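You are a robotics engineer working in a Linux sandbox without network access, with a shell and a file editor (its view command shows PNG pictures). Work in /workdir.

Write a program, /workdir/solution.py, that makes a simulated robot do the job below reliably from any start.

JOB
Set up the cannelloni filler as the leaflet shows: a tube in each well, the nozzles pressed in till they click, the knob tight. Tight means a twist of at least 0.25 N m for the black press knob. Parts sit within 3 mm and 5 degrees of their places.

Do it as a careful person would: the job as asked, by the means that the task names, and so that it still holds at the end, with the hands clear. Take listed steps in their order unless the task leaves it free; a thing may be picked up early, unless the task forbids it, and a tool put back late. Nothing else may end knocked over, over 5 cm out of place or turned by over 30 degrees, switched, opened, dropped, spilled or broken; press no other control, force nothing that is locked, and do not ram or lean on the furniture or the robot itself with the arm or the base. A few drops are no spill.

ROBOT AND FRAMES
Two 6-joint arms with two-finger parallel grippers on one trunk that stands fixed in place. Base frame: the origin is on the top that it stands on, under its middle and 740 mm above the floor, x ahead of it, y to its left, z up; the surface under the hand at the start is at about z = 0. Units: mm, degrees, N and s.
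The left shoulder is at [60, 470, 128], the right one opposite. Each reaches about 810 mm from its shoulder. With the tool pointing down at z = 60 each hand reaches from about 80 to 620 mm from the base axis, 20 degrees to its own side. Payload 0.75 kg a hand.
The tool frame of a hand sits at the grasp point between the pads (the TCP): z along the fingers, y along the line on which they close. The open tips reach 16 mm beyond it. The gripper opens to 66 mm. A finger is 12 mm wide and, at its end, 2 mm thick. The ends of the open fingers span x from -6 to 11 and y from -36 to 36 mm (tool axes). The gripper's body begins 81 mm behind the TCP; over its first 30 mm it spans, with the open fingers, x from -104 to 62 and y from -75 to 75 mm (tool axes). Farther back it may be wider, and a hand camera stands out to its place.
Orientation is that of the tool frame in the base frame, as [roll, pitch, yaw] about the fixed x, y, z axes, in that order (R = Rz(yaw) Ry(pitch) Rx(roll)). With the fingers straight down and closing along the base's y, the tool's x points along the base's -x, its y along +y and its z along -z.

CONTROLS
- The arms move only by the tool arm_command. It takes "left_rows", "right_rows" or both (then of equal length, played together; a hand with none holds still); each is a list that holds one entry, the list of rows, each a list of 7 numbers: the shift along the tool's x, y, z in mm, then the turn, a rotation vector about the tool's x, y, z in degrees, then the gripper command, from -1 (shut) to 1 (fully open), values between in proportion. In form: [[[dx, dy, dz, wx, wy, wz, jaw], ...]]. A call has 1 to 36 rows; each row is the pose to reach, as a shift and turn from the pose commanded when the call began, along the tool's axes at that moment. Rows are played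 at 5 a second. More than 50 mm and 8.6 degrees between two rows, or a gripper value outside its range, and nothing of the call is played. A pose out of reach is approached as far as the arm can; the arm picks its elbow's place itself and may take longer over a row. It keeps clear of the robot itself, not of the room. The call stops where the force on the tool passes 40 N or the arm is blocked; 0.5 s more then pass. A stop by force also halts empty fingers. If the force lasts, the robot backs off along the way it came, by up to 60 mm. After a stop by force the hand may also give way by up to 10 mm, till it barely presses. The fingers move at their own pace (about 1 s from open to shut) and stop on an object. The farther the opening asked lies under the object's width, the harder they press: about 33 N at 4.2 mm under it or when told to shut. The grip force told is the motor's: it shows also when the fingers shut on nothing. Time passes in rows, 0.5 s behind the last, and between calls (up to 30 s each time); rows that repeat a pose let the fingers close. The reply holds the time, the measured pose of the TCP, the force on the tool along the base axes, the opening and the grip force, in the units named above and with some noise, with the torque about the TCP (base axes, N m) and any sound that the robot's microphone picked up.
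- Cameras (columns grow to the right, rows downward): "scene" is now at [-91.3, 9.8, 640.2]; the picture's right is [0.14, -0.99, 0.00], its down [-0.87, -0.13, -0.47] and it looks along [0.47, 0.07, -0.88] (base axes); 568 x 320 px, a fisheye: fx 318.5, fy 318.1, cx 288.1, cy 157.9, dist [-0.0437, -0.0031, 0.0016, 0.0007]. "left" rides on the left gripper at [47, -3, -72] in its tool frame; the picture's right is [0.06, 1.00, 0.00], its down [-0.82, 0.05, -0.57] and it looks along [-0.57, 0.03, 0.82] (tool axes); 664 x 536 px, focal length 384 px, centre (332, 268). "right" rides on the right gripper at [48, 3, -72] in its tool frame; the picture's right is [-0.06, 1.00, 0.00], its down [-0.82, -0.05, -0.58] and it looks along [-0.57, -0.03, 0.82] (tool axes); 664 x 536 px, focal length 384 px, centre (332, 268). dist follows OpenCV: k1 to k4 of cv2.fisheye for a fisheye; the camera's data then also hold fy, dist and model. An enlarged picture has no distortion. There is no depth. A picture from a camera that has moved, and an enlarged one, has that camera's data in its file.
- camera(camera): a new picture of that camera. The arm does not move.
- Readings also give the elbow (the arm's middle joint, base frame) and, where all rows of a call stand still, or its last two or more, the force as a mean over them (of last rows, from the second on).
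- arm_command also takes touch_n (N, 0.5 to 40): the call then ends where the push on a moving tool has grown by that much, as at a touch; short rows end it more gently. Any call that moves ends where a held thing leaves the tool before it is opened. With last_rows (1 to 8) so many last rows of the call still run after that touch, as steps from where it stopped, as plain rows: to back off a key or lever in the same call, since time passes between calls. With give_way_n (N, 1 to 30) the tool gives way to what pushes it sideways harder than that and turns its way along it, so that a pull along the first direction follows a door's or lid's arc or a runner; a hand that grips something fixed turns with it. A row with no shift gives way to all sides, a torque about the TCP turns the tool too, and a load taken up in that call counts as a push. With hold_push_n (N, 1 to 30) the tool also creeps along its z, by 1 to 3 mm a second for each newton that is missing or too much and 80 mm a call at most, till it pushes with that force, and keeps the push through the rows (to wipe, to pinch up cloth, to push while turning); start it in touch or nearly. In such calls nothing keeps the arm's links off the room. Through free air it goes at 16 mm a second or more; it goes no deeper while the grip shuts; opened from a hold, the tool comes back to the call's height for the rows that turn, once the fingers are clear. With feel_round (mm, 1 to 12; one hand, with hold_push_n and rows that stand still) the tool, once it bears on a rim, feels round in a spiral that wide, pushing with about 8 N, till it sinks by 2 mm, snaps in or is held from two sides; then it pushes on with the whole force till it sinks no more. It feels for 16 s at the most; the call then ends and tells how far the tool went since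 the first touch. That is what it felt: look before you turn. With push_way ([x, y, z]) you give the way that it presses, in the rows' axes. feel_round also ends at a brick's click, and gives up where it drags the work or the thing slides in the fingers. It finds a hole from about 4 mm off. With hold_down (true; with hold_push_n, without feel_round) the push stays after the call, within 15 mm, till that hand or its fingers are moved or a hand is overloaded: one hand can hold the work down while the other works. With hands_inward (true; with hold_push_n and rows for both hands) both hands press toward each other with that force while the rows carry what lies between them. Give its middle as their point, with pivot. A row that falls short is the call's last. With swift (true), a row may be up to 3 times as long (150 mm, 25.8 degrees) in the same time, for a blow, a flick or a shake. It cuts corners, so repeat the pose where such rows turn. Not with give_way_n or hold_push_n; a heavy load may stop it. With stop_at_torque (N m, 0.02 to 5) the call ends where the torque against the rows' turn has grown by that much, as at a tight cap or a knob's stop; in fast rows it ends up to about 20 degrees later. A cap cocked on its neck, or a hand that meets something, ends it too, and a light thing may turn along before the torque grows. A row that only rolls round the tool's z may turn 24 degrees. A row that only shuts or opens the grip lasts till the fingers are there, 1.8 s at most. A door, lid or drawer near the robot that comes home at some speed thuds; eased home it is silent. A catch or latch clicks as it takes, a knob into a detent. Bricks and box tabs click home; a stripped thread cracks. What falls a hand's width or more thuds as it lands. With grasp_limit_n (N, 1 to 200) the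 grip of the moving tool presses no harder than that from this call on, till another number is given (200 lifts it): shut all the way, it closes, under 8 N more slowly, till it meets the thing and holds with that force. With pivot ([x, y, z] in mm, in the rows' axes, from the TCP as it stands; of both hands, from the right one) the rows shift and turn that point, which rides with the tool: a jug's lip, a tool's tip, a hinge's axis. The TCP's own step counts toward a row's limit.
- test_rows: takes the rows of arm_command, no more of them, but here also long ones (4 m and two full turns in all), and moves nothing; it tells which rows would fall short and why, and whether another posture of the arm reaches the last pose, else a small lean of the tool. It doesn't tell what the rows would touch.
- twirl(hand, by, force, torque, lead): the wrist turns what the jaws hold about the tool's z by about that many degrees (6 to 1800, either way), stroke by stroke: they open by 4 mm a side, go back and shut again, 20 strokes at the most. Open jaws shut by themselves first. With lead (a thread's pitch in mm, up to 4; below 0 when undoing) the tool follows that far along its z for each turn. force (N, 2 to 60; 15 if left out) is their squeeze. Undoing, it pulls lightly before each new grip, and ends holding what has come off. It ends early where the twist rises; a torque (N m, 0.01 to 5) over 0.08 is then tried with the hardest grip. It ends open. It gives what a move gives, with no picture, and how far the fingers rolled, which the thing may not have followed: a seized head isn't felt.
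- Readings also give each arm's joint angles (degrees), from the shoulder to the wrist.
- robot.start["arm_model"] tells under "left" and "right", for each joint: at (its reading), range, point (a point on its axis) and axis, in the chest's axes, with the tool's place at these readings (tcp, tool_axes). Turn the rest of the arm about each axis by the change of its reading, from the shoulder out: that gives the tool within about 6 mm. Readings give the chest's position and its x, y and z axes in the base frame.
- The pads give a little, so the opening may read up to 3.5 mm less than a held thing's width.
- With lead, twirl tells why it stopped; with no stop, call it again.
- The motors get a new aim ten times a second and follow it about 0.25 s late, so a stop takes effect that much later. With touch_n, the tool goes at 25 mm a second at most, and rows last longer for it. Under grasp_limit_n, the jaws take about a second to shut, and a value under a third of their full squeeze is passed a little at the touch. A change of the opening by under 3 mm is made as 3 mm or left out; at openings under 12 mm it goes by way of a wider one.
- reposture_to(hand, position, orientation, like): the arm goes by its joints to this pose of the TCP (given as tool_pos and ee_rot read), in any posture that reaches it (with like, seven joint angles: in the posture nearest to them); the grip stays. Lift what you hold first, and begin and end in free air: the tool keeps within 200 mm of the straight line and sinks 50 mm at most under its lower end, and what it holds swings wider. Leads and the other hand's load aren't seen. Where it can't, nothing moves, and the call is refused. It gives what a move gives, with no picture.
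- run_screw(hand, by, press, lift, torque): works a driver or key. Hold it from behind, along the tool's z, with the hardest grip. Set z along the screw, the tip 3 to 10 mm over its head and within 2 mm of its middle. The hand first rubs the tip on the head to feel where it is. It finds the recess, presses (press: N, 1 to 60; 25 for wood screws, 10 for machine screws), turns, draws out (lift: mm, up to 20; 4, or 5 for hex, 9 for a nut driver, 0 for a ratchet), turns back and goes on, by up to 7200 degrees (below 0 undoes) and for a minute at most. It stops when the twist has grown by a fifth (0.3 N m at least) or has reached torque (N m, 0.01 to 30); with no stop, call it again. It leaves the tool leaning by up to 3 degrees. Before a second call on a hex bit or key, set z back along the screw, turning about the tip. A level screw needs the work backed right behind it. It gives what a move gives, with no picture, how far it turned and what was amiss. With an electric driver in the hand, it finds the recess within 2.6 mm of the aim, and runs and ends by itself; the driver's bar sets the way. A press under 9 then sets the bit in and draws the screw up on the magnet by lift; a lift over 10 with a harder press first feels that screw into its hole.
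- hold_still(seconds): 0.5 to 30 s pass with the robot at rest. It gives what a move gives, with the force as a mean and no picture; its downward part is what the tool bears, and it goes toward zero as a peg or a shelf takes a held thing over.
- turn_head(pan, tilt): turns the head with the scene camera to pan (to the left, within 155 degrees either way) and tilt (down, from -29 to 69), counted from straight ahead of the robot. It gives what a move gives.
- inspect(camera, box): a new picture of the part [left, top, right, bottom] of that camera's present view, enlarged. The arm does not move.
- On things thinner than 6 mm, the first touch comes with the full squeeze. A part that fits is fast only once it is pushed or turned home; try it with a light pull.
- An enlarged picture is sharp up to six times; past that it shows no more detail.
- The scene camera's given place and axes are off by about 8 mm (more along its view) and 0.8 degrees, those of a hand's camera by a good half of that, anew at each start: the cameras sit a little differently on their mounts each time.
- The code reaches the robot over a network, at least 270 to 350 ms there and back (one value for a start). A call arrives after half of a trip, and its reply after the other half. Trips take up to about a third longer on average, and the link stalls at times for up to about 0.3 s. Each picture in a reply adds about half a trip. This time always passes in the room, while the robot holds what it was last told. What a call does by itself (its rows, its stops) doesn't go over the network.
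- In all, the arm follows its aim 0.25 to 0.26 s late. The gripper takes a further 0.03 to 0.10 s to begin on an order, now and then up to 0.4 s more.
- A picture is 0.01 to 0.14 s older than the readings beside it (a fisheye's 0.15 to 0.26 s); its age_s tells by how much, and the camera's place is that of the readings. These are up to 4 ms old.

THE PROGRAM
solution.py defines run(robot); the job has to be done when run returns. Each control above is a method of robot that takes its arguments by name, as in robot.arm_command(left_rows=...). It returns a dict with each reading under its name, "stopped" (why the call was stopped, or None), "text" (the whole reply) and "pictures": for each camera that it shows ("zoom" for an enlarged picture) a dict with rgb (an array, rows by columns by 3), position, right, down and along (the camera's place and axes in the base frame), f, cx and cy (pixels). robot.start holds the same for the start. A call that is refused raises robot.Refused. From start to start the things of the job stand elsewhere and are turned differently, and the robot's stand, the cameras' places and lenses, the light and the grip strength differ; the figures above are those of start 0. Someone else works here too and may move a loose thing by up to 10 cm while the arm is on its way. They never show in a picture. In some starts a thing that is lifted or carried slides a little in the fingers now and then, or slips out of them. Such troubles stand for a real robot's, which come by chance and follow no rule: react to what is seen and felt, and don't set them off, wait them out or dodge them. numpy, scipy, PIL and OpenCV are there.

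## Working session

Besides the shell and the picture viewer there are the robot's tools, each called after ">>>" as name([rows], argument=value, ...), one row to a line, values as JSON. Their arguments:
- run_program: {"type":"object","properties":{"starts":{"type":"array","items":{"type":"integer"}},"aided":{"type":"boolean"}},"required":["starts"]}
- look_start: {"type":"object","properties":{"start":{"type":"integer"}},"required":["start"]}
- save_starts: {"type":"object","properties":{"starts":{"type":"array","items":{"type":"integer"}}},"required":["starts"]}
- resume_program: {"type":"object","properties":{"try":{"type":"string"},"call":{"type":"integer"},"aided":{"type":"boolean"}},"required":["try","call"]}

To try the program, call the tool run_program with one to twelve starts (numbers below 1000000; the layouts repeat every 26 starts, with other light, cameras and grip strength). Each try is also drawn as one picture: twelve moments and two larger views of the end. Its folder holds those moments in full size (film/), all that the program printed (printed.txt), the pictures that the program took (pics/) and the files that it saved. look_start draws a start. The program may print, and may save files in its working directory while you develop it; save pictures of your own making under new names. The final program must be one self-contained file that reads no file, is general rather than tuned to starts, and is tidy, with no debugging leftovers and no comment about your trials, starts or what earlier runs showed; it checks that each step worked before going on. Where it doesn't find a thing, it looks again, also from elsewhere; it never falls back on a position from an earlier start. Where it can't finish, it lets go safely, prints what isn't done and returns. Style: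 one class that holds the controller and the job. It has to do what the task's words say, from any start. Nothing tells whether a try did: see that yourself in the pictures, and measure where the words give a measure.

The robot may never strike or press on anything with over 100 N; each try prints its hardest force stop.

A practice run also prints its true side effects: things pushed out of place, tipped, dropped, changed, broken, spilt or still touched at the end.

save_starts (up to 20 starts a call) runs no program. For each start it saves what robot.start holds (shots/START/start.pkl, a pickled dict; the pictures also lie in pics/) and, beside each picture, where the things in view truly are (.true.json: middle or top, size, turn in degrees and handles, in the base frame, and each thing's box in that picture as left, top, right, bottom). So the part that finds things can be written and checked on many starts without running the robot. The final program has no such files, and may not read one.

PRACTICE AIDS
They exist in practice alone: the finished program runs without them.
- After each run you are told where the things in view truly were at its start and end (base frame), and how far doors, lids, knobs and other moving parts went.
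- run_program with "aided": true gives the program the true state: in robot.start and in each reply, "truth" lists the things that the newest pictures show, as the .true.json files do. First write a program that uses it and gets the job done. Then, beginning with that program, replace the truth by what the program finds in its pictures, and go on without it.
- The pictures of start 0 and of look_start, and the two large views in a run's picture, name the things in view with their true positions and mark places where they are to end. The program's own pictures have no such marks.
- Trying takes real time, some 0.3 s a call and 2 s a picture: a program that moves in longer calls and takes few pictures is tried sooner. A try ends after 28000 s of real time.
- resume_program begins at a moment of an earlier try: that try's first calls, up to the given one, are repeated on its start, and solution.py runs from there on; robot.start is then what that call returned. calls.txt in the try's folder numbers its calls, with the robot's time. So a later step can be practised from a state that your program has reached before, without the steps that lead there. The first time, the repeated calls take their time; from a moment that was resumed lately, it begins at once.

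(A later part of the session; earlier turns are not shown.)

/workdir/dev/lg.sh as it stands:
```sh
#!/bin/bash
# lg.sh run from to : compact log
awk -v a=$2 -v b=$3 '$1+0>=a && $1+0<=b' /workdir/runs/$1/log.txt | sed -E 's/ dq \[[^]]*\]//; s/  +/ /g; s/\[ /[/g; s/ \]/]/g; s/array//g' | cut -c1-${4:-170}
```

>>> run_program(starts=[300,301,302,303,304,305,306,307,308,309,310,311])

```text
start 300: the program ran to its end; ended at 1403 s after 636 calls; force stops 0; side effects: none; picture: runs/080_start300/film.png
truly, at the start (base frame, mm): cannelloni tube middle [268.0, 307.0, 45.0], turned 111.0 degrees; cannelloni tube middle [470.0, 155.0, 45.0], turned 54.0 degrees; cannelloni tube middle [121.0, 323.0, 45.0], turned -128.0 degrees; cannelloni tube middle [267.0, 366.0, 45.0], turned 97.0 degrees; cannelloni tube middle [141.0, 117.0, 45.0], turned -23.0 degrees; cannelloni tube middle [330.0, 337.0, 45.0], turned 103.0 degrees; black spacer sleeve middle [352.0, 405.0, 48.0], turned -169.0 degrees; white nozzle disc middle [482.0, 327.0, 15.0], turned 83.0 degrees; clear barrel middle [305.0, -439.0, 28.0], turned -88.0 degrees; blue piston middle [435.0, -170.0, 20.0], turned -88.0 degrees; red nozzle middle [87.0, -228.0, 10.0], turned -115.0 degrees; red nozzle middle [154.0, -128.0, 10.0], turned 33.0 degrees; red nozzle middle [339.0, -282.0, 10.0], turned -1.0 degrees; red nozzle middle [161.0, 1.0, 10.0], turned 103.0 degrees; red nozzle middle [223.0, -294.0, 10.0], turned -165.0 degrees; red nozzle middle [437.0, -454.0, 10.0], turned 174.0 degrees
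truly, at the end (base frame, mm): cannelloni tube middle [282.0, -15.0, 59.0], turned -148.0 degrees; cannelloni tube middle [281.0, 35.0, 59.0], turned 42.0 degrees; cannelloni tube middle [325.0, -41.0, 59.0], turned -107.0 degrees; white nozzle disc middle [325.0, 9.0, 125.0], turned 90.0 degrees; clear barrel middle [325.0, 10.0, 145.0], turned 159.0 degrees; blue piston middle [325.0, 10.0, 160.0], turned 27.0 degrees; red nozzle middle [282.0, -15.0, 111.0], turned -146.0 degrees; red nozzle middle [369.0, 34.0, 111.0], turned 55.0 degrees; red nozzle middle [325.0, -41.0, 111.0], turned -59.0 degrees; red nozzle middle [282.0, 35.0, 111.0], turned 146.0 degrees; red nozzle middle [368.0, -16.0, 111.0], turned -49.0 degrees; black press knob middle [325.0, 10.0, 189.0], turned 47.0 degrees; nozzle block middle [265.0, -190.0, 17.0], turned -90.0 degrees
[387] Setback: the nozzle does not go in.
[636] The filler is set up.
[636] placed 17 cpu 75 wall 1902

start 301: the program ran to its end; ended at 1205 s after 529 calls; force stops 0; side effects: none; picture: runs/080_start301/film.png
truly, at the start (base frame, mm): cannelloni tube middle [289.0, 311.0, 45.0], turned -30.0 degrees; cannelloni tube middle [162.0, 207.0, 45.0], turned -174.0 degrees; cannelloni tube middle [171.0, 279.0, 45.0], turned -161.0 degrees; cannelloni tube middle [227.0, 231.0, 45.0], turned -113.0 degrees; cannelloni tube middle [239.0, 440.0, 45.0], turned 12.0 degrees; cannelloni tube middle [294.0, 185.0, 45.0], turned 23.0 degrees; black spacer sleeve middle [346.0, 421.0, 48.0], turned -89.0 degrees; white nozzle disc middle [445.0, 295.0, 15.0], turned -90.0 degrees; clear barrel middle [381.0, -361.0, 28.0], turned 95.0 degrees; blue piston middle [429.0, -152.0,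 20.0], turned -9.0 degrees; red nozzle middle [272.0, -264.0, 10.0], turned -71.0 degrees; red nozzle middle [151.0, 46.0, 10.0], turned 161.0 degrees; red nozzle middle [90.0, -105.0, 10.0], turned 52.0 degrees; red nozzle middle [97.0, -208.0, 10.0], turned 31.0 degrees; red nozzle middle [476.0, 50.0, 10.0], turned -133.0 degrees; red nozzle middle [162.0, -46.0, 10.0], turned -60.0 degrees
truly, at the end (base frame, mm): cannelloni tube middle [282.0, 86.0, 59.0], turned -116.0 degrees; cannelloni tube middle [281.0, 36.0, 59.0], turned -73.0 degrees; white nozzle disc middle [325.0, 60.0, 125.0], turned -89.0 degrees; clear barrel middle [326.0, 60.0, 145.0], turned 59.0 degrees; blue piston middle [325.0, 60.0, 160.0], turned -68.0 degrees; red nozzle middle [326.0, 10.0, 111.0], turned -86.0 degrees; red nozzle middle [369.0, 36.0, 111.0], turned -38.0 degrees; red nozzle middle [282.0, 85.0, 111.0], turned 139.0 degrees; red nozzle middle [324.0, 110.0, 111.0], turned 77.0 degrees; black press knob middle [325.0, 60.0, 189.0], turned 133.0 degrees; nozzle block middle [265.0, -140.0, 17.0], turned -90.0 degrees
[529] The filler is set up.
[529] placed 17 cpu 74 wall 1489

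start 302: the program ran to its end; ended at 1274 s after 564 calls; force stops 0; side effects: none; picture: runs/080_start302/film.png
truly, at the start (base frame, mm): cannelloni tube middle [147.0, 336.0, 45.0], turned -78.0 degrees; cannelloni tube middle [240.0, 145.0, 45.0], turned -54.0 degrees; cannelloni tube middle [488.0, -24.0, 45.0], turned 40.0 degrees; cannelloni tube middle [301.0, 154.0, 45.0], turned -20.0 degrees; cannelloni tube middle [290.0, 215.0, 45.0], turned 176.0 degrees; cannelloni tube middle [337.0, 460.0, 45.0], turned 174.0 degrees; black spacer sleeve middle [369.0, 161.0, 48.0], turned 125.0 degrees; white nozzle disc middle [524.0, 387.0, 15.0], turned 72.0 degrees; clear barrel middle [246.0, -433.0, 28.0], turned 84.0 degrees; blue piston middle [481.0, -374.0, 20.0], turned -177.0 degrees; red nozzle middle [345.0, -191.0, 10.0], turned 174.0 degrees; red nozzle middle [340.0, -123.0, 10.0], turned 57.0 degrees; red nozzle middle [357.0, -313.0, 10.0], turned 4.0 degrees; red nozzle middle [279.0, -300.0, 10.0], turned 11.0 degrees; red nozzle middle [226.0, -286.0, 10.0], turned 108.0 degrees; red nozzle middle [447.0, -197.0, 10.0], turned 178.0 degrees
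truly, at the end (base frame, mm): cannelloni tube middle [281.0, 35.0, 59.0], turned 90.0 degrees; cannelloni tube middle [326.0, -39.0, 59.0], turned -47.0 degrees; cannelloni tube middle [282.0, -15.0, 59.0], turned 34.0 degrees; white nozzle disc middle [325.0, 10.0, 125.0], turned -90.0 degrees; clear barrel middle [326.0, 10.0, 145.0], turned -43.0 degrees; blue piston middle [325.0, 10.0, 160.0], turned -82.0 degrees; red nozzle middle [325.0, -40.0, 111.0], turned -77.0 degrees; red nozzle middle [368.0, 35.0, 111.0], turned 97.0 degrees; red nozzle middle [368.0, -15.0, 111.0], turned -51.0 degrees; red nozzle middle [282.0, -15.0, 111.0], turned -145.0 degrees; black press knob middle [325.0, 10.0, 189.0], turned -76.0 degrees; nozzle block middle [265.0, -190.0, 17.0], turned -90.0 degrees
[385] Setback: the barrel is not where it was.
[564] The filler is set up.
[564] placed 17 cpu 78 wall 1641

start 303: the program ran to its end; ended at 1242 s after 550 calls; force stops 0; side effects: none; picture: runs/080_start303/film.png
truly, at the start (base frame, mm): cannelloni tube middle [184.0, -17.0, 45.0], turned 165.0 degrees; cannelloni tube middle [87.0, 327.0, 45.0], turned -115.0 degrees; cannelloni tube middle [453.0, 28.0, 45.0], turned -92.0 degrees; cannelloni tube middle [232.0, 371.0, 45.0], turned 175.0 degrees; cannelloni tube middle [262.0, 99.0, 45.0], turned 96.0 degrees; cannelloni tube middle [307.0, 351.0, 45.0], turned 73.0 degrees; black spacer sleeve middle [312.0, 204.0, 48.0], turned 149.0 degrees; white nozzle disc middle [433.0, 191.0, 15.0], turned -93.0 degrees; clear barrel middle [319.0, -448.0, 28.0], turned -90.0 degrees; blue piston middle [395.0, -245.0, 20.0], turned -87.0 degrees; red nozzle middle [426.0, -412.0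, 10.0], turned 91.0 degrees; red nozzle middle [58.0, -259.0, 10.0], turned -130.0 degrees; red nozzle middle [475.0, -31.0, 10.0], turned -117.0 degrees; red nozzle middle [142.0, -185.0, 10.0], turned 107.0 degrees; red nozzle middle [530.0, -286.0, 10.0], turned 36.0 degrees; red nozzle middle [139.0, -267.0, 10.0], turned 24.0 degrees
truly, at the end (base frame, mm): cannelloni tube middle [326.0, -90.0, 59.0], turned 138.0 degrees; cannelloni tube middle [281.0, -66.0, 59.0], turned 121.0 degrees; cannelloni tube middle [369.0, -64.0, 59.0], turned -31.0 degrees; cannelloni tube middle [324.0, 10.0, 59.0], turned -108.0 degrees; cannelloni tube middle [369.0, -15.0, 59.0], turned 137.0 degrees; cannelloni tube middle [281.0, -16.0, 59.0], turned 107.0 degrees; black spacer sleeve middle [326.0, -40.0, 62.0], turned 149.0 degrees; white nozzle disc middle [324.0, -40.0, 125.0], turned -90.0 degrees; clear barrel middle [325.0, -39.0, 145.0], turned -160.0 degrees; blue piston middle [325.0, -40.0, 160.0], turned -112.0 degrees; red nozzle middle [281.0, -15.0, 111.0], turned -177.0 degrees; red nozzle middle [281.0, -65.0, 111.0], turned 175.0 degrees; red nozzle middle [325.0, 10.0, 111.0], turned 86.0 degrees; red nozzle middle [324.0, -90.0, 111.0], turned -87.0 degrees; red nozzle middle [368.0, -65.0, 111.0], turned -41.0 degrees; red nozzle middle [368.0, -15.0, 111.0], turned 35.0 degrees
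[370] Setback: the right arm was stopped: stopped in row 6 (right hand): the held thing left the tool; the commanded pose is now the measured one.
[550] The filler is set up.
[550] placed 17 cpu 82 wall 1509

start 304: the program ran to its end; ended at 1168 s after 531 calls; force stops 0; side effects: none; picture: runs/080_start304/film.png
truly, at the start (base frame, mm): cannelloni tube middle [144.0, 75.0, 45.0], turned 66.0 degrees; cannelloni tube middle [308.0, 171.0, 45.0], turned -110.0 degrees; cannelloni tube middle [204.0, 36.0, 45.0], turned 177.0 degrees; cannelloni tube middle [276.0, 342.0, 45.0], turned -132.0 degrees; cannelloni tube middle [195.0, 331.0, 45.0], turned 106.0 degrees; cannelloni tube middle [334.0, 416.0, 45.0], turned 19.0 degrees; black spacer sleeve middle [498.0, 54.0, 48.0], turned -23.0 degrees; white nozzle disc middle [439.0, 255.0, 15.0], turned -90.0 degrees; clear barrel middle [249.0, -479.0, 28.0], turned 35.0 degrees; blue piston middle [418.0, -220.0, 20.0], turned 180.0 degrees; red nozzle middle [490.0, -108.0, 10.0], turned 27.0 degrees; red nozzle middle [185.0, 173.0, 10.0], turned 135.0 degrees; red nozzle middle [589.0, -331.0, 10.0], turned -48.0 degrees; red nozzle middle [444.0, 126.0, 10.0], turned 88.0 degrees; red nozzle middle [155.0, -229.0, 10.0], turned -92.0 degrees; red nozzle middle [414.0, -365.0, 10.0], turned 13.0 degrees
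truly, at the end (base frame, mm): cannelloni tube middle [368.0, -14.0, 59.0], turned 169.0 degrees; cannelloni tube middle [282.0, -15.0, 59.0], turned 108.0 degrees; cannelloni tube middle [281.0, 35.0, 59.0], turned -97.0 degrees; white nozzle disc middle [324.0, 10.0, 125.0], turned -90.0 degrees; clear barrel middle [325.0, 11.0, 145.0], turned -96.0 degrees; blue piston middle [325.0, 10.0, 160.0], turned 156.0 degrees; red nozzle middle [324.0, -40.0, 111.0], turned -77.0 degrees; red nozzle middle [281.0, -15.0, 111.0], turned -139.0 degrees; red nozzle middle [324.0, 60.0, 111.0], turned 57.0 degrees; red nozzle middle [368.0, -15.0, 111.0], turned -44.0 degrees; black press knob middle [325.0, 10.0, 189.0], turned 164.0 degrees; nozzle block middle [265.0, -190.0, 17.0], turned -90.0 degrees
[531] The filler is set up.
[531] placed 17 cpu 73 wall 1491

start 305: the program ran to its end; ended at 1249 s after 573 calls; force stops 0; side effects: none; picture: runs/080_start305/film.png
truly, at the start (base frame, mm): cannelloni tube middle [188.0, 163.0, 45.0], turned -85.0 degrees; cannelloni tube middle [244.0, 427.0, 45.0], turned -85.0 degrees; cannelloni tube middle [181.0, -71.0, 45.0], turned -119.0 degrees; cannelloni tube middle [108.0, 290.0, 45.0], turned 138.0 degrees; cannelloni tube middle [359.0, 157.0, 45.0], turned 179.0 degrees; cannelloni tube middle [313.0, 264.0, 45.0], turned -137.0 degrees; black spacer sleeve middle [263.0, 169.0, 48.0], turned -138.0 degrees; white nozzle disc middle [435.0, 401.0, 15.0], turned -20.0 degrees; clear barrel middle [327.0, -449.0, 28.0], turned 178.0 degrees; blue piston middle [427.0, -223.0, 20.0], turned 168.0 degrees; red nozzle middle [98.0, -285.0, 10.0], turned -168.0 degrees; red nozzle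 middle [81.0, -118.0, 10.0], turned 10.0 degrees; red nozzle middle [528.0, -370.0, 10.0], turned -25.0 degrees; red nozzle middle [475.0, -35.0, 10.0], turned 154.0 degrees; red nozzle middle [160.0, -206.0, 10.0], turned 117.0 degrees; red nozzle middle [446.0, -373.0, 10.0], turned 162.0 degrees
truly, at the end (base frame, mm): cannelloni tube middle [282.0, -16.0, 59.0], turned -179.0 degrees; cannelloni tube middle [369.0, -14.0, 59.0], turned -173.0 degrees; cannelloni tube middle [281.0, 35.0, 59.0], turned -41.0 degrees; white nozzle disc middle [325.0, 10.0, 125.0], turned 151.0 degrees; clear barrel middle [325.0, 11.0, 145.0], turned 58.0 degrees; blue piston middle [325.0, 10.0, 160.0], turned -61.0 degrees; red nozzle middle [368.0, 36.0, 111.0], turned 81.0 degrees; red nozzle middle [324.0, 60.0, 111.0], turned 90.0 degrees; red nozzle middle [326.0, -40.0, 111.0], turned -72.0 degrees; red nozzle middle [281.0, 35.0, 111.0], turned 135.0 degrees; red nozzle middle [282.0, -15.0, 111.0], turned -149.0 degrees; red nozzle middle [369.0, -14.0, 111.0], turned -44.0 degrees; black press knob middle [325.0, 10.0, 189.0], turned 69.0 degrees; nozzle block middle [265.0, -190.0, 17.0], turned -90.0 degrees
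[573] The filler is set up.
[573] placed 17 cpu 74 wall 1542

start 306: the program ran to its end; ended at 1270 s after 580 calls; force stops 0; side effects: none; picture: runs/080_start306/film.png
truly, at the start (base frame, mm): cannelloni tube middle [251.0, 250.0, 45.0], turned 14.0 degrees; cannelloni tube middle [73.0, 307.0, 45.0], turned 75.0 degrees; cannelloni tube middle [145.0, 341.0, 45.0], turned -24.0 degrees; cannelloni tube middle [423.0, 88.0, 45.0], turned 27.0 degrees; cannelloni tube middle [322.0, 522.0, 45.0], turned 81.0 degrees; cannelloni tube middle [95.0, 223.0, 45.0], turned 148.0 degrees; black spacer sleeve middle [81.0, -31.0, 48.0], turned -123.0 degrees; white nozzle disc middle [395.0, 295.0, 15.0], turned -90.0 degrees; clear barrel middle [245.0, -369.0, 28.0], turned 62.0 degrees; blue piston middle [392.0, -152.0, 20.0], turned -87.0 degrees; red nozzle middle [421.0, 27.0, 10.0], turned 37.0 degrees; red nozzle middle [73.0, -149.0, 10.0], turned -76.0 degrees; red nozzle middle [289.0, -212.0, 10.0], turned 86.0 degrees; red nozzle middle [58.0, -228.0, 10.0], turned 97.0 degrees; red nozzle middle [78.0, 93.0, 10.0], turned -84.0 degrees; red nozzle middle [148.0, -163.0, 10.0], turned 77.0 degrees
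truly, at the end (base frame, mm): cannelloni tube middle [231.0, 85.0, 59.0], turned 137.0 degrees; cannelloni tube middle [232.0, 37.0, 59.0], turned -63.0 degrees; black spacer sleeve middle [276.0, 60.0, 62.0], turned -171.0 degrees; white nozzle disc middle [275.0, 60.0, 125.0], turned -88.0 degrees; clear barrel middle [275.0, 61.0, 145.0], turned -72.0 degrees; blue piston middle [275.0, 60.0, 160.0], turned -109.0 degrees; red nozzle middle [277.0, 10.0, 111.0], turned -46.0 degrees; red nozzle middle [273.0, 110.0, 111.0], turned 26.0 degrees; red nozzle middle [319.0, 36.0, 111.0], turned -45.0 degrees; red nozzle middle [231.0, 83.0, 111.0], turned 138.0 degrees; red nozzle middle [233.0, 33.0, 111.0], turned -131.0 degrees; black press knob middle [275.0, 60.0, 189.0], turned -73.0 degrees; nozzle block middle [215.0, -140.0, 17.0], turned -90.0 degrees
[580] The filler is set up.
[580] placed 17 cpu 79 wall 1525

start 307: the program ran to its end; ended at 1162 s after 516 calls; force stops 0; side effects: none; picture: runs/080_start307/film.png
truly, at the start (base frame, mm): cannelloni tube middle [330.0, 293.0, 45.0], turned 50.0 degrees; cannelloni tube middle [177.0, 40.0, 45.0], turned 125.0 degrees; cannelloni tube middle [108.0, 75.0, 45.0], turned 131.0 degrees; cannelloni tube middle [208.0, 263.0, 45.0], turned 74.0 degrees; cannelloni tube middle [483.0, 246.0, 45.0], turned -43.0 degrees; cannelloni tube middle [98.0, -87.0, 45.0], turned 107.0 degrees; black spacer sleeve middle [277.0, 81.0, 48.0], turned 17.0 degrees; white nozzle disc middle [433.0, 117.0, 15.0], turned -91.0 degrees; clear barrel middle [254.0, -532.0, 28.0], turned -175.0 degrees; blue piston middle [445.0, -305.0, 20.0], turned -90.0 degrees; red nozzle middle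 [179.0, -37.0, 10.0], turned -63.0 degrees; red nozzle middle [600.0, -519.0, 10.0], turned 42.0 degrees; red nozzle middle [129.0, -173.0, 10.0], turned 141.0 degrees; red nozzle middle [347.0, -319.0, 10.0], turned 33.0 degrees; red nozzle middle [233.0, -420.0, 10.0], turned -1.0 degrees; red nozzle middle [453.0, -150.0, 10.0], turned 159.0 degrees
truly, at the end (base frame, mm): cannelloni tube middle [325.0, -139.0, 59.0], turned 103.0 degrees; cannelloni tube middle [325.0, -41.0, 59.0], turned -167.0 degrees; cannelloni tube middle [282.0, -65.0, 59.0], turned 133.0 degrees; cannelloni tube middle [281.0, -115.0, 59.0], turned 3.0 degrees; cannelloni tube middle [368.0, -115.0, 59.0], turned 92.0 degrees; white nozzle disc middle [325.0, -90.0, 125.0], turned -30.0 degrees; clear barrel middle [326.0, -90.0, 145.0], turned 97.0 degrees; blue piston middle [325.0, -90.0, 160.0], turned -102.0 degrees; red nozzle middle [325.0, -40.0, 111.0], turned 86.0 degrees; red nozzle middle [368.0, -116.0, 111.0], turned -64.0 degrees; red nozzle middle [325.0, -140.0, 111.0], turned -79.0 degrees; red nozzle middle [282.0, -65.0, 111.0], turned 141.0 degrees; red nozzle middle [369.0, -66.0, 111.0], turned 65.0 degrees; red nozzle middle [282.0, -115.0, 111.0], turned -163.0 degrees; black press knob middle [325.0, -90.0, 189.0], turned 100.0 degrees; nozzle block middle [265.0, -290.0, 17.0], turned -90.0 degrees
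[516] The filler is set up.
[516] placed 17 cpu 79 wall 1458

start 308: the program ran to its end; ended at 1404 s after 628 calls; force stops 0; side effects: none; picture: runs/080_start308/film.png
truly, at the start (base frame, mm): cannelloni tube middle [374.0, 138.0, 45.0], turned -104.0 degrees; cannelloni tube middle [201.0, 160.0, 45.0], turned -102.0 degrees; cannelloni tube middle [110.0, 60.0, 45.0], turned -97.0 degrees; cannelloni tube middle [326.0, 376.0, 45.0], turned 6.0 degrees; cannelloni tube middle [53.0, 200.0, 45.0], turned 155.0 degrees; cannelloni tube middle [143.0, 315.0, 45.0], turned -57.0 degrees; black spacer sleeve middle [195.0, -72.0, 48.0], turned -133.0 degrees; white nozzle disc middle [501.0, 364.0, 15.0], turned -87.0 degrees; clear barrel middle [305.0, -375.0, 28.0], turned -90.0 degrees; blue piston middle [435.0, -196.0, 20.0], turned -92.0 degrees; red nozzle middle [573.0, -263.0, 10.0], turned 144.0 degrees; red nozzle middle [86.0, -293.0, 10.0], turned 112.0 degrees; red nozzle middle [139.0, -41.0, 10.0], turned -102.0 degrees; red nozzle middle [143.0, -293.0, 10.0], turned 98.0 degrees; red nozzle middle [497.0, -77.0, 10.0], turned 19.0 degrees; black press knob middle [450.0, -309.0, 10.0], turned -98.0 degrees
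truly, at the end (base frame, mm): cannelloni tube middle [281.0, -15.0, 59.0], turned 85.0 degrees; cannelloni tube middle [325.0, -39.0, 59.0], turned 135.0 degrees; cannelloni tube middle [281.0, 35.0, 59.0], turned 109.0 degrees; white nozzle disc middle [325.0, 10.0, 125.0], turned -90.0 degrees; clear barrel middle [324.0, 11.0, 145.0], turned 164.0 degrees; blue piston middle [324.0, 10.0, 160.0], turned -103.0 degrees; red nozzle middle [368.0, -15.0, 111.0], turned -49.0 degrees; red nozzle middle [282.0, -15.0, 111.0], turned -126.0 degrees; red nozzle middle [282.0, 35.0, 111.0], turned -119.0 degrees; red nozzle middle [369.0, 35.0, 111.0], turned 84.0 degrees; red nozzle middle [325.0, -40.0, 111.0], turned -62.0 degrees; black press knob middle [325.0, 10.0, 189.0], turned -130.0 degrees; nozzle block middle [265.0, -190.0, 17.0], turned -90.0 degrees
[320] Setback: the right arm was stopped: stopped in row 9 (right hand): the held thing left the tool; the commanded pose is now the measured one.
[487] Setback: the piston is not where it was.
[628] The filler is set up.
[628] placed 17 cpu 88 wall 1699

start 309: the program ran to its end; ended at 1242 s after 554 calls; force stops 0; side effects: none; picture: runs/080_start309/film.png
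truly, at the start (base frame, mm): cannelloni tube middle [407.0, 356.0, 45.0], turned -18.0 degrees; cannelloni tube middle [296.0, 405.0, 45.0], turned 123.0 degrees; cannelloni tube middle [155.0, 282.0, 45.0], turned 115.0 degrees; cannelloni tube middle [321.0, 323.0, 45.0], turned 109.0 degrees; cannelloni tube middle [221.0, 355.0, 45.0], turned -58.0 degrees; cannelloni tube middle [76.0, 239.0, 45.0], turned -152.0 degrees; black spacer sleeve middle [236.0, 262.0, 48.0], turned -87.0 degrees; white nozzle disc middle [445.0, 245.0, 15.0], turned -90.0 degrees; clear barrel middle [283.0, -459.0, 28.0], turned 165.0 degrees; blue piston middle [401.0, -187.0, 20.0], turned -83.0 degrees; red nozzle middle [199.0, 151.0, 10.0], turned 177.0 degrees; red nozzle middle [508.0, -358.0, 10.0], turned 84.0 degrees; red nozzle middle [316.0, -314.0, 10.0], turned -124.0 degrees; red nozzle middle [184.0, 1.0, 10.0], turned -37.0 degrees; red nozzle middle [453.0, -12.0, 10.0], turned -151.0 degrees; red nozzle middle [213.0, -310.0, 10.0], turned 12.0 degrees
truly, at the end (base frame, mm): cannelloni tube middle [325.0, -41.0, 59.0], turned -92.0 degrees; cannelloni tube middle [281.0, 34.0, 59.0], turned -27.0 degrees; cannelloni tube middle [368.0, 34.0, 59.0], turned 84.0 degrees; cannelloni tube middle [281.0, -16.0, 59.0], turned 63.0 degrees; cannelloni tube middle [368.0, -14.0, 59.0], turned -151.0 degrees; black spacer sleeve middle [325.0, 10.0, 62.0], turned -65.0 degrees; white nozzle disc middle [325.0, 10.0, 125.0], turned -90.0 degrees; clear barrel middle [324.0, 11.0, 145.0], turned 49.0 degrees; blue piston middle [324.0, 11.0, 160.0], turned 43.0 degrees; red nozzle middle [325.0, -40.0, 111.0], turned -68.0 degrees; red nozzle middle [368.0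, -15.0, 111.0], turned -48.0 degrees; red nozzle middle [368.0, 35.0, 111.0], turned 46.0 degrees; red nozzle middle [282.0, -15.0, 111.0], turned -170.0 degrees; black press knob middle [325.0, 10.0, 189.0], turned -148.0 degrees; nozzle block middle [265.0, -190.0, 17.0], turned -90.0 degrees
[214] Setback: the left arm was stopped: stopped in row 6 (left hand): the held thing left the tool; the commanded pose is now the measured one.
[554] The filler is set up.
[554] placed 17 cpu 86 wall 1666

start 310: the program ran to its end; ended at 1274 s after 567 calls; force stops 0; side effects: none; picture: runs/080_start310/film.png
truly, at the start (base frame, mm): cannelloni tube middle [143.0, 198.0, 45.0], turned -72.0 degrees; cannelloni tube middle [247.0, 330.0, 45.0], turned -15.0 degrees; cannelloni tube middle [248.0, 226.0, 45.0], turned -95.0 degrees; cannelloni tube middle [418.0, 179.0, 45.0], turned -152.0 degrees; cannelloni tube middle [267.0, 498.0, 45.0], turned 42.0 degrees; cannelloni tube middle [92.0, 119.0, 45.0], turned 74.0 degrees; black spacer sleeve middle [408.0, 41.0, 48.0], turned -62.0 degrees; white nozzle disc middle [368.0, 305.0, 15.0], turned -84.0 degrees; clear barrel middle [255.0, -325.0, 28.0], turned -90.0 degrees; blue piston middle [374.0, -162.0, 20.0], turned -94.0 degrees; red nozzle middle [100.0, -150.0, 10.0], turned -117.0 degrees; red nozzle middle [13.0, -267.0, 10.0], turned 78.0 degrees; red nozzle middle [28.0, -156.0, 10.0], turned 40.0 degrees; red nozzle middle [65.0, -247.0, 10.0], turned -156.0 degrees; red nozzle middle [369.0, -349.0, 10.0], turned -86.0 degrees; red nozzle middle [120.0, -60.0, 10.0], turned -53.0 degrees
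truly, at the end (base frame, mm): cannelloni tube middle [233.0, 36.0, 59.0], turned 56.0 degrees; cannelloni tube middle [232.0, 86.0, 59.0], turned -108.0 degrees; cannelloni tube middle [276.0, 10.0, 59.0], turned 62.0 degrees; white nozzle disc middle [275.0, 61.0, 125.0], turned 90.0 degrees; clear barrel middle [275.0, 60.0, 145.0], turned 138.0 degrees; blue piston middle [275.0, 60.0, 160.0], turned -175.0 degrees; red nozzle middle [232.0, 36.0, 111.0], turned -123.0 degrees; red nozzle middle [318.0, 36.0, 111.0], turned -76.0 degrees; red nozzle middle [275.0, 11.0, 111.0], turned -87.0 degrees; black press knob middle [275.0, 60.0, 189.0], turned 108.0 degrees; nozzle block middle [215.0, -140.0, 17.0], turned -90.0 degrees
[227] Setback: the nozzle is not where it was.
[407] Setback: the barrel is not in its place.
[567] The filler is set up.
[567] placed 17 cpu 87 wall 1621

start 311: the program ran to its end; ended at 1192 s after 531 calls; force stops 0; side effects: none; picture: runs/080_start311/film.png
truly, at the start (base frame, mm): cannelloni tube middle [504.0, 399.0, 45.0], turned -22.0 degrees; cannelloni tube middle [397.0, 445.0, 45.0], turned 10.0 degrees; cannelloni tube middle [417.0, 515.0, 45.0], turned -55.0 degrees; cannelloni tube middle [233.0, 286.0, 45.0], turned 29.0 degrees; cannelloni tube middle [156.0, 93.0, 45.0], turned -171.0 degrees; cannelloni tube middle [291.0, 267.0, 45.0], turned 36.0 degrees; black spacer sleeve middle [168.0, 340.0, 48.0], turned -96.0 degrees; white nozzle disc middle [440.0, 264.0, 15.0], turned -94.0 degrees; clear barrel middle [267.0, -462.0, 28.0], turned -75.0 degrees; blue piston middle [409.0, -251.0, 20.0], turned -82.0 degrees; red nozzle middle [172.0, -5.0, 10.0], turned -163.0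 degrees; red nozzle middle [153.0, -66.0, 10.0], turned 154.0 degrees; red nozzle middle [445.0, -449.0, 10.0], turned 41.0 degrees; red nozzle middle [213.0, 208.0, 10.0], turned -94.0 degrees; red nozzle middle [455.0, -124.0, 10.0], turned 17.0 degrees; red nozzle middle [85.0, -299.0, 10.0], turned -50.0 degrees
truly, at the end (base frame, mm): cannelloni tube middle [325.0, -41.0, 59.0], turned -47.0 degrees; cannelloni tube middle [282.0, -16.0, 59.0], turned -154.0 degrees; cannelloni tube middle [282.0, 36.0, 59.0], turned 138.0 degrees; white nozzle disc middle [325.0, 10.0, 125.0], turned -90.0 degrees; clear barrel middle [325.0, 10.0, 145.0], turned 170.0 degrees; blue piston middle [325.0, 10.0, 160.0], turned -113.0 degrees; red nozzle middle [368.0, 35.0, 111.0], turned 57.0 degrees; red nozzle middle [281.0, -15.0, 111.0], turned -155.0 degrees; red nozzle middle [368.0, -15.0, 111.0], turned -47.0 degrees; red nozzle middle [324.0, -40.0, 111.0], turned -65.0 degrees; red nozzle middle [281.0, 35.0, 111.0], turned 152.0 degrees; black press knob middle [325.0, 10.0, 189.0], turned -119.0 degrees; nozzle block middle [265.0, -190.0, 17.0], turned -90.0 degrees
[390] Setback: the piston is not where it was.
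[531] The filler is set up.
[531] placed 17 cpu 76 wall 1598
```

```bash
cd /workdir; bash dev/lg.sh 080_start300 335 400 170
```

```text
335 lower/nudge r 6 pad [278.7 33.3 145.] err [-1.5 -0.4 -0.2] F [0.8 2.4 1.] w 22.4 31.5
336 lower/glide r 6 pad [281. 33.7 126.8] err [0.8 0.8 3.1] F [2.5 14.2 0.9] w 22.4 31.3
337 press/push r 4 pad [281.3 33.8 125.5] err [1.1 0.9 1.8] F [1.1 11.7 6.8] w 22.4 31.0
338 press/push r 4 pad [281.3 33.8 125.3] err [1.1 0.9 1.7] F [0.7 6.1 8.7] w 22.4 31.0
339 press/push r 4 pad [281.4 33.8 125.2] err [1.1 1. 1.6] F [-0.3 -7.8 11.3] w 22.4 31.2
340 press/push r 4 pad [281.5 33.8 125.1] err [1.2 1. 1.5] F [0.6 0.1 17.1] w 22.4 31.8
341 press/push r 4 pad [281.5 33.8 125.] err [1.3 1. 1.4] F [2.4 6.3 20.9] w 22.4 30.8
342 press/push r 4 pad [281.5 33.8 124.9] err [1.2 1. 1.3] F [1.7 1.2 22.9] w 22.4 30.7
343 press/push r 4 pad [281.5 33.8 124.8] err [1.3 1. 1.2] F [1.8 5.5 26.2] w 22.4 31.1
344 press/push r 4 pad [281.5 33.9 124.8] err [1.3 1.1 1.2] F [1.7 4.2 28.1] w 22.4 30.6
345 press/push r 4 pad [281.5 33.8 124.8] err [1.3 1. 1.1] F [1.7 8.1 31.] w 22.4 31.1
346 press/push r 4 pad [280.4 32. 127.8] err [0.2 -0.9 4.2] F [0.5 3. -1.2] w 22.4 31.2
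347 put/glide r 12 pad [280.3 31.4 165.1] err [0.1 -1.5 -2.1] F [-1.9 -12. -2.8] w 22.4 31.0
348 fit measure_grip nozzle share 0.94 n 73 [-0. 0. 0. 0. -0.3 -0.]
348 fit measure_disc disc share 0.99 n 329 [0.8 -0.6 0.7 -0. -0.4 1.]
349 put/glide r 4 pad [281. 32.3 159.4] err [-0.6 1.1 1.5] F [1.8 17.1 1.2] w 22.4 31.2
350 settle/nudge r 3 pad [281.3 32.1 158.9] err [-0.3 0.9 1.1] F [1.6 16.4 1.1] w 22.4 30.9
351 settle/nudge r 3 pad [281.6 30.7 158.9] err [0. -0.3 0.1] F [2. 11.5 0.2] w 22.4 31.2
351 skew 5.5
352 lower/nudge r 6 pad [282.1 32.2 146.] err [0.3 0.4 1.1] F [-0.5 -0.5 1.5] w 22.4 30.4
353 lower/glide r 6 pad [280.9 32. 125.9] err [-0.6 0.8 2.5] F [2.6 15.3 0.8] w 22.4 31.4
354 press/push r 4 pad [281.1 33.3 125.3] err [-0.4 2. 2.] F [1. 12.6 6.3] w 22.4 31.0
355 press/push r 4 pad [281.1 33.4 125.2] err [-0.5 2.2 1.9] F [-0.5 1.4 8.4] w 22.4 31.6
356 press/push r 4 pad [281.2 33.4 125.1] err [-0.4 2.2 1.8] F [1.7 3.6 12.3] w 22.4 30.8
357 press/push r 4 pad [281.2 33.4 125.] err [-0.4 2.2 1.7] F [1. 10.4 18.7] w 22.4 30.4
358 press/push r 4 pad [281.2 33.5 124.8] err [-0.3 2.3 1.5] F [-0.3 -6.1 18.6] w 22.4 31.1
359 press/push r 4 pad [281.2 33.8 124.8] err [-0.3 2.6 1.4] F [0.2 7.2 24.9] w 22.4 31.1
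360 press/push r 4 pad [281.3 33.7 124.8] err [-0.2 2.5 1.4] F [1.6 -3.3 25.2] w 22.4 31.0
361 press/push r 4 pad [281.2 33.7 124.8] err [-0.4 2.5 1.4] F [1.1 1.1 26.9] w 22.4 30.8
362 press/push r 4 pad [281.3 33.7 124.6] err [-0.2 2.5 1.2] F [0.7 -0.5 31.3] w 22.4 30.8
363 press/push r 4 pad [281.3 33.7 124.6] err [-0.2 2.5 1.2] F [0.5 2.7 33.6] w 22.4 31.2
364 press/push r 4 pad [280.8 32.2 125.5] err [-0.7 1. 2.2] F [2. 3.1 -0.9] w 22.4 30.9
365 put/glide r 7 pad [280. 29.9 167.3] err [-1.6 -1.4 0.4] F [-0.6 -0.4 -4.3] w 22.4 30.8
366 fit measure_grip nozzle share 0.94 n 73 [-0. 0. 0. 0. -0.2 -0.1]
366 fit measure_disc disc share 0.96 n 323 [0.6 -0.7 0.6 -0. -0.4 1.7]
367 put/glide r 4 pad [283.9 33.4 157.2] err [2.3 1.1 -0.6] F [1. 15.2 1.8] w 22.4 31.1
368 settle/nudge r 3 pad [281.1 32.3 156.6] err [-0.4 0.2 -0.6] F [2.3 15.6 1.9] w 22.4 31.2
368 skew 7.2
369 lower/nudge r 5 pad [281.6 33.4 145.1] err [-0. 0.6 0.4] F [-2.1 -10.2 -0.8] w 22.4 30.8
370 lower/glide r 6 pad [281.5 32.7 126.4] err [0. 0.4 3.1] F [1.3 11.1 0.2] w 22.4 30.7
371 press/push r 4 pad [281.7 33.7 125.5] err [0.2 1.4 2.3] F [-0.3 0. 3.2] w 22.4 31.2
372 press/push r 4 pad [281.8 33.9 125.4] err [0.3 1.7 2.2] F [0.6 0.8 8.3] w 22.4 30.7
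373 press/push r 4 pad [281.8 33.9 125.4] err [0.3 1.6 2.2] F [-0.1 -5.8 11.4] w 22.4 31.0
374 press/push r 4 pad [281.9 34.1 125.3] err [0.4 1.9 2.1] F [0.4 1.9 17.6] w 22.4 30.8
375 press/push r 4 pad [281.9 34.3 125.2] err [0.4 2. 2.] F [1. 6. 21.4] w 22.4 30.5
376 press/push r 4 pad [281.9 34.3 125.2] err [0.4 2. 2.] F [1.7 4.4 22.9] w 22.4 30.5
377 press/push r 4 pad [281.9 34.3 125.1] err [0.4 2. 1.9] F [1.4 7.6 27.8] w 22.4 30.8
378 press/push r 4 pad [282. 34.5 125.2] err [0.5 2.2 2.] F [2.1 6.4 29.3] w 22.4 31.0
379 press/push r 4 pad [282. 34.5 125.2] err [0.4 2.2 2.] F [1.4 0.8 30.3] w 22.4 30.8
380 press/push r 4 pad [282. 34.5 125.2] err [0.5 2.2 2.] F [1.9 1.8 32.1] w 22.4 31.1
381 press/push r 4 pad [281.1 32.6 125.8] err [-0.4 0.3 2.5] F [1.9 5.2 0.4] w 22.4 30.7
382 put/glide r 7 pad [280.9 30.7 166.] err [-0.6 -1.6 -0.7] F [-0.3 0.8 -4.7] w 22.4 31.5
383 fit measure_grip nozzle share 0.99 n 77 [-0. -0. -0. 0. -0.1 -0.]
383 fit measure_disc disc share 0.96 n 325 [0.5 -0.4 0.5 0.1 -0.4 0.3]
384 put/glide r 3 pad [277.9 34. 158.7] err [0. 1.4 0.9] F [2.3 15.3 1.7] w 22.4 31.3
385 settle/nudge r 3 pad [277.7 31.8 159.3] err [-0.4 -0.6 0.6] F [-0.4 -1.2 -2.2] w 22.4 31.1
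385 skew 7.5
386 lower/nudge r 6 pad [279.4 35.6 152.4] err [1.1 2.3 7.6] F [-1.9 -11.5 3.6] w 22.4 31.2
387 put/glide r 5 pad [278.9 32.1 165.] err [1.1 -0.5 -1.8] F [0. 1.3 -4.4] w 22.4 31.0
387 SETBACK Setback: the nozzle does not go in.
387 RECOVER Setback: the nozzle does not go in.
388 lift/glide r 3 pad [279.1 31. 167.] err [0.1 -1.1 -1.] F [1.3 4. -2.5] w 22.4 31.0
389 travel/cross r 19 pad [124.8 -179.2 40.7] err [2.5 0.8 1.4] F [0.5 1.7 3.2] w 22.4 31.0
390 fit measure_grip nozzle share 1.00 n 78 [-0.2 -0. 0.2 -0. -0.5 0.]
391 lay/glide r 5 pad [121.4 -179.4 21.4] err [-0.8 0.5 -0.2] F [0.8 0.7 3.1] w 22.4 30.3
392 lay/nudge r 5 pad [121.5 -180.5 13.7] err [-0.8 -0.6 0.2] F [-3.1 -4.8 5.7] w 22.4 30.4
393 let_go/set_jaws r 3 pad [122. -180.2 12.6] err [-0.3 -0.3 -0.9] F [-1.8 -2.8 1.6] w 33.4 0.1
394 let_go/glide r 7 pad [142.1 -180.2 51.1] err [-2.1 -2.3 -1.6] F [0.4 0.8 -4.7] w 33.4 0.2
395 park/cross r 14 pad [382.4 -416.1 286.5] err [-1.7 0. -1.7] F [1. 0.9 -3.8] w 33.4 0.0
396 restate right [9.2, -5.3, 0.0, 82.2, -0.2, 103.0, 8.9]
399 SURVEY bas[326 12 20] lea[535 13 2] blo[267 -189 18] pis[437 -169 20] bar[308 -439 28] noz[343 -280 11] noz[109 -181 10] kno[421 -317 9]
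399 TRUTH
399 ADVANCE nozzle cpu 62 wall 1056
399 PLAN nozzle 0.1s ('right', ([88.2, -180.6, 5.5]), 'tilt 45', 'cost 10.3', 'slot', ([-25. , 43.3, -20.]))
400 travel/cross r 31 pad [151.2 -179. 53.9] err [1.1 1.6 1.5] F [1.4 0.7 3.2] w 38.4 0.1
```

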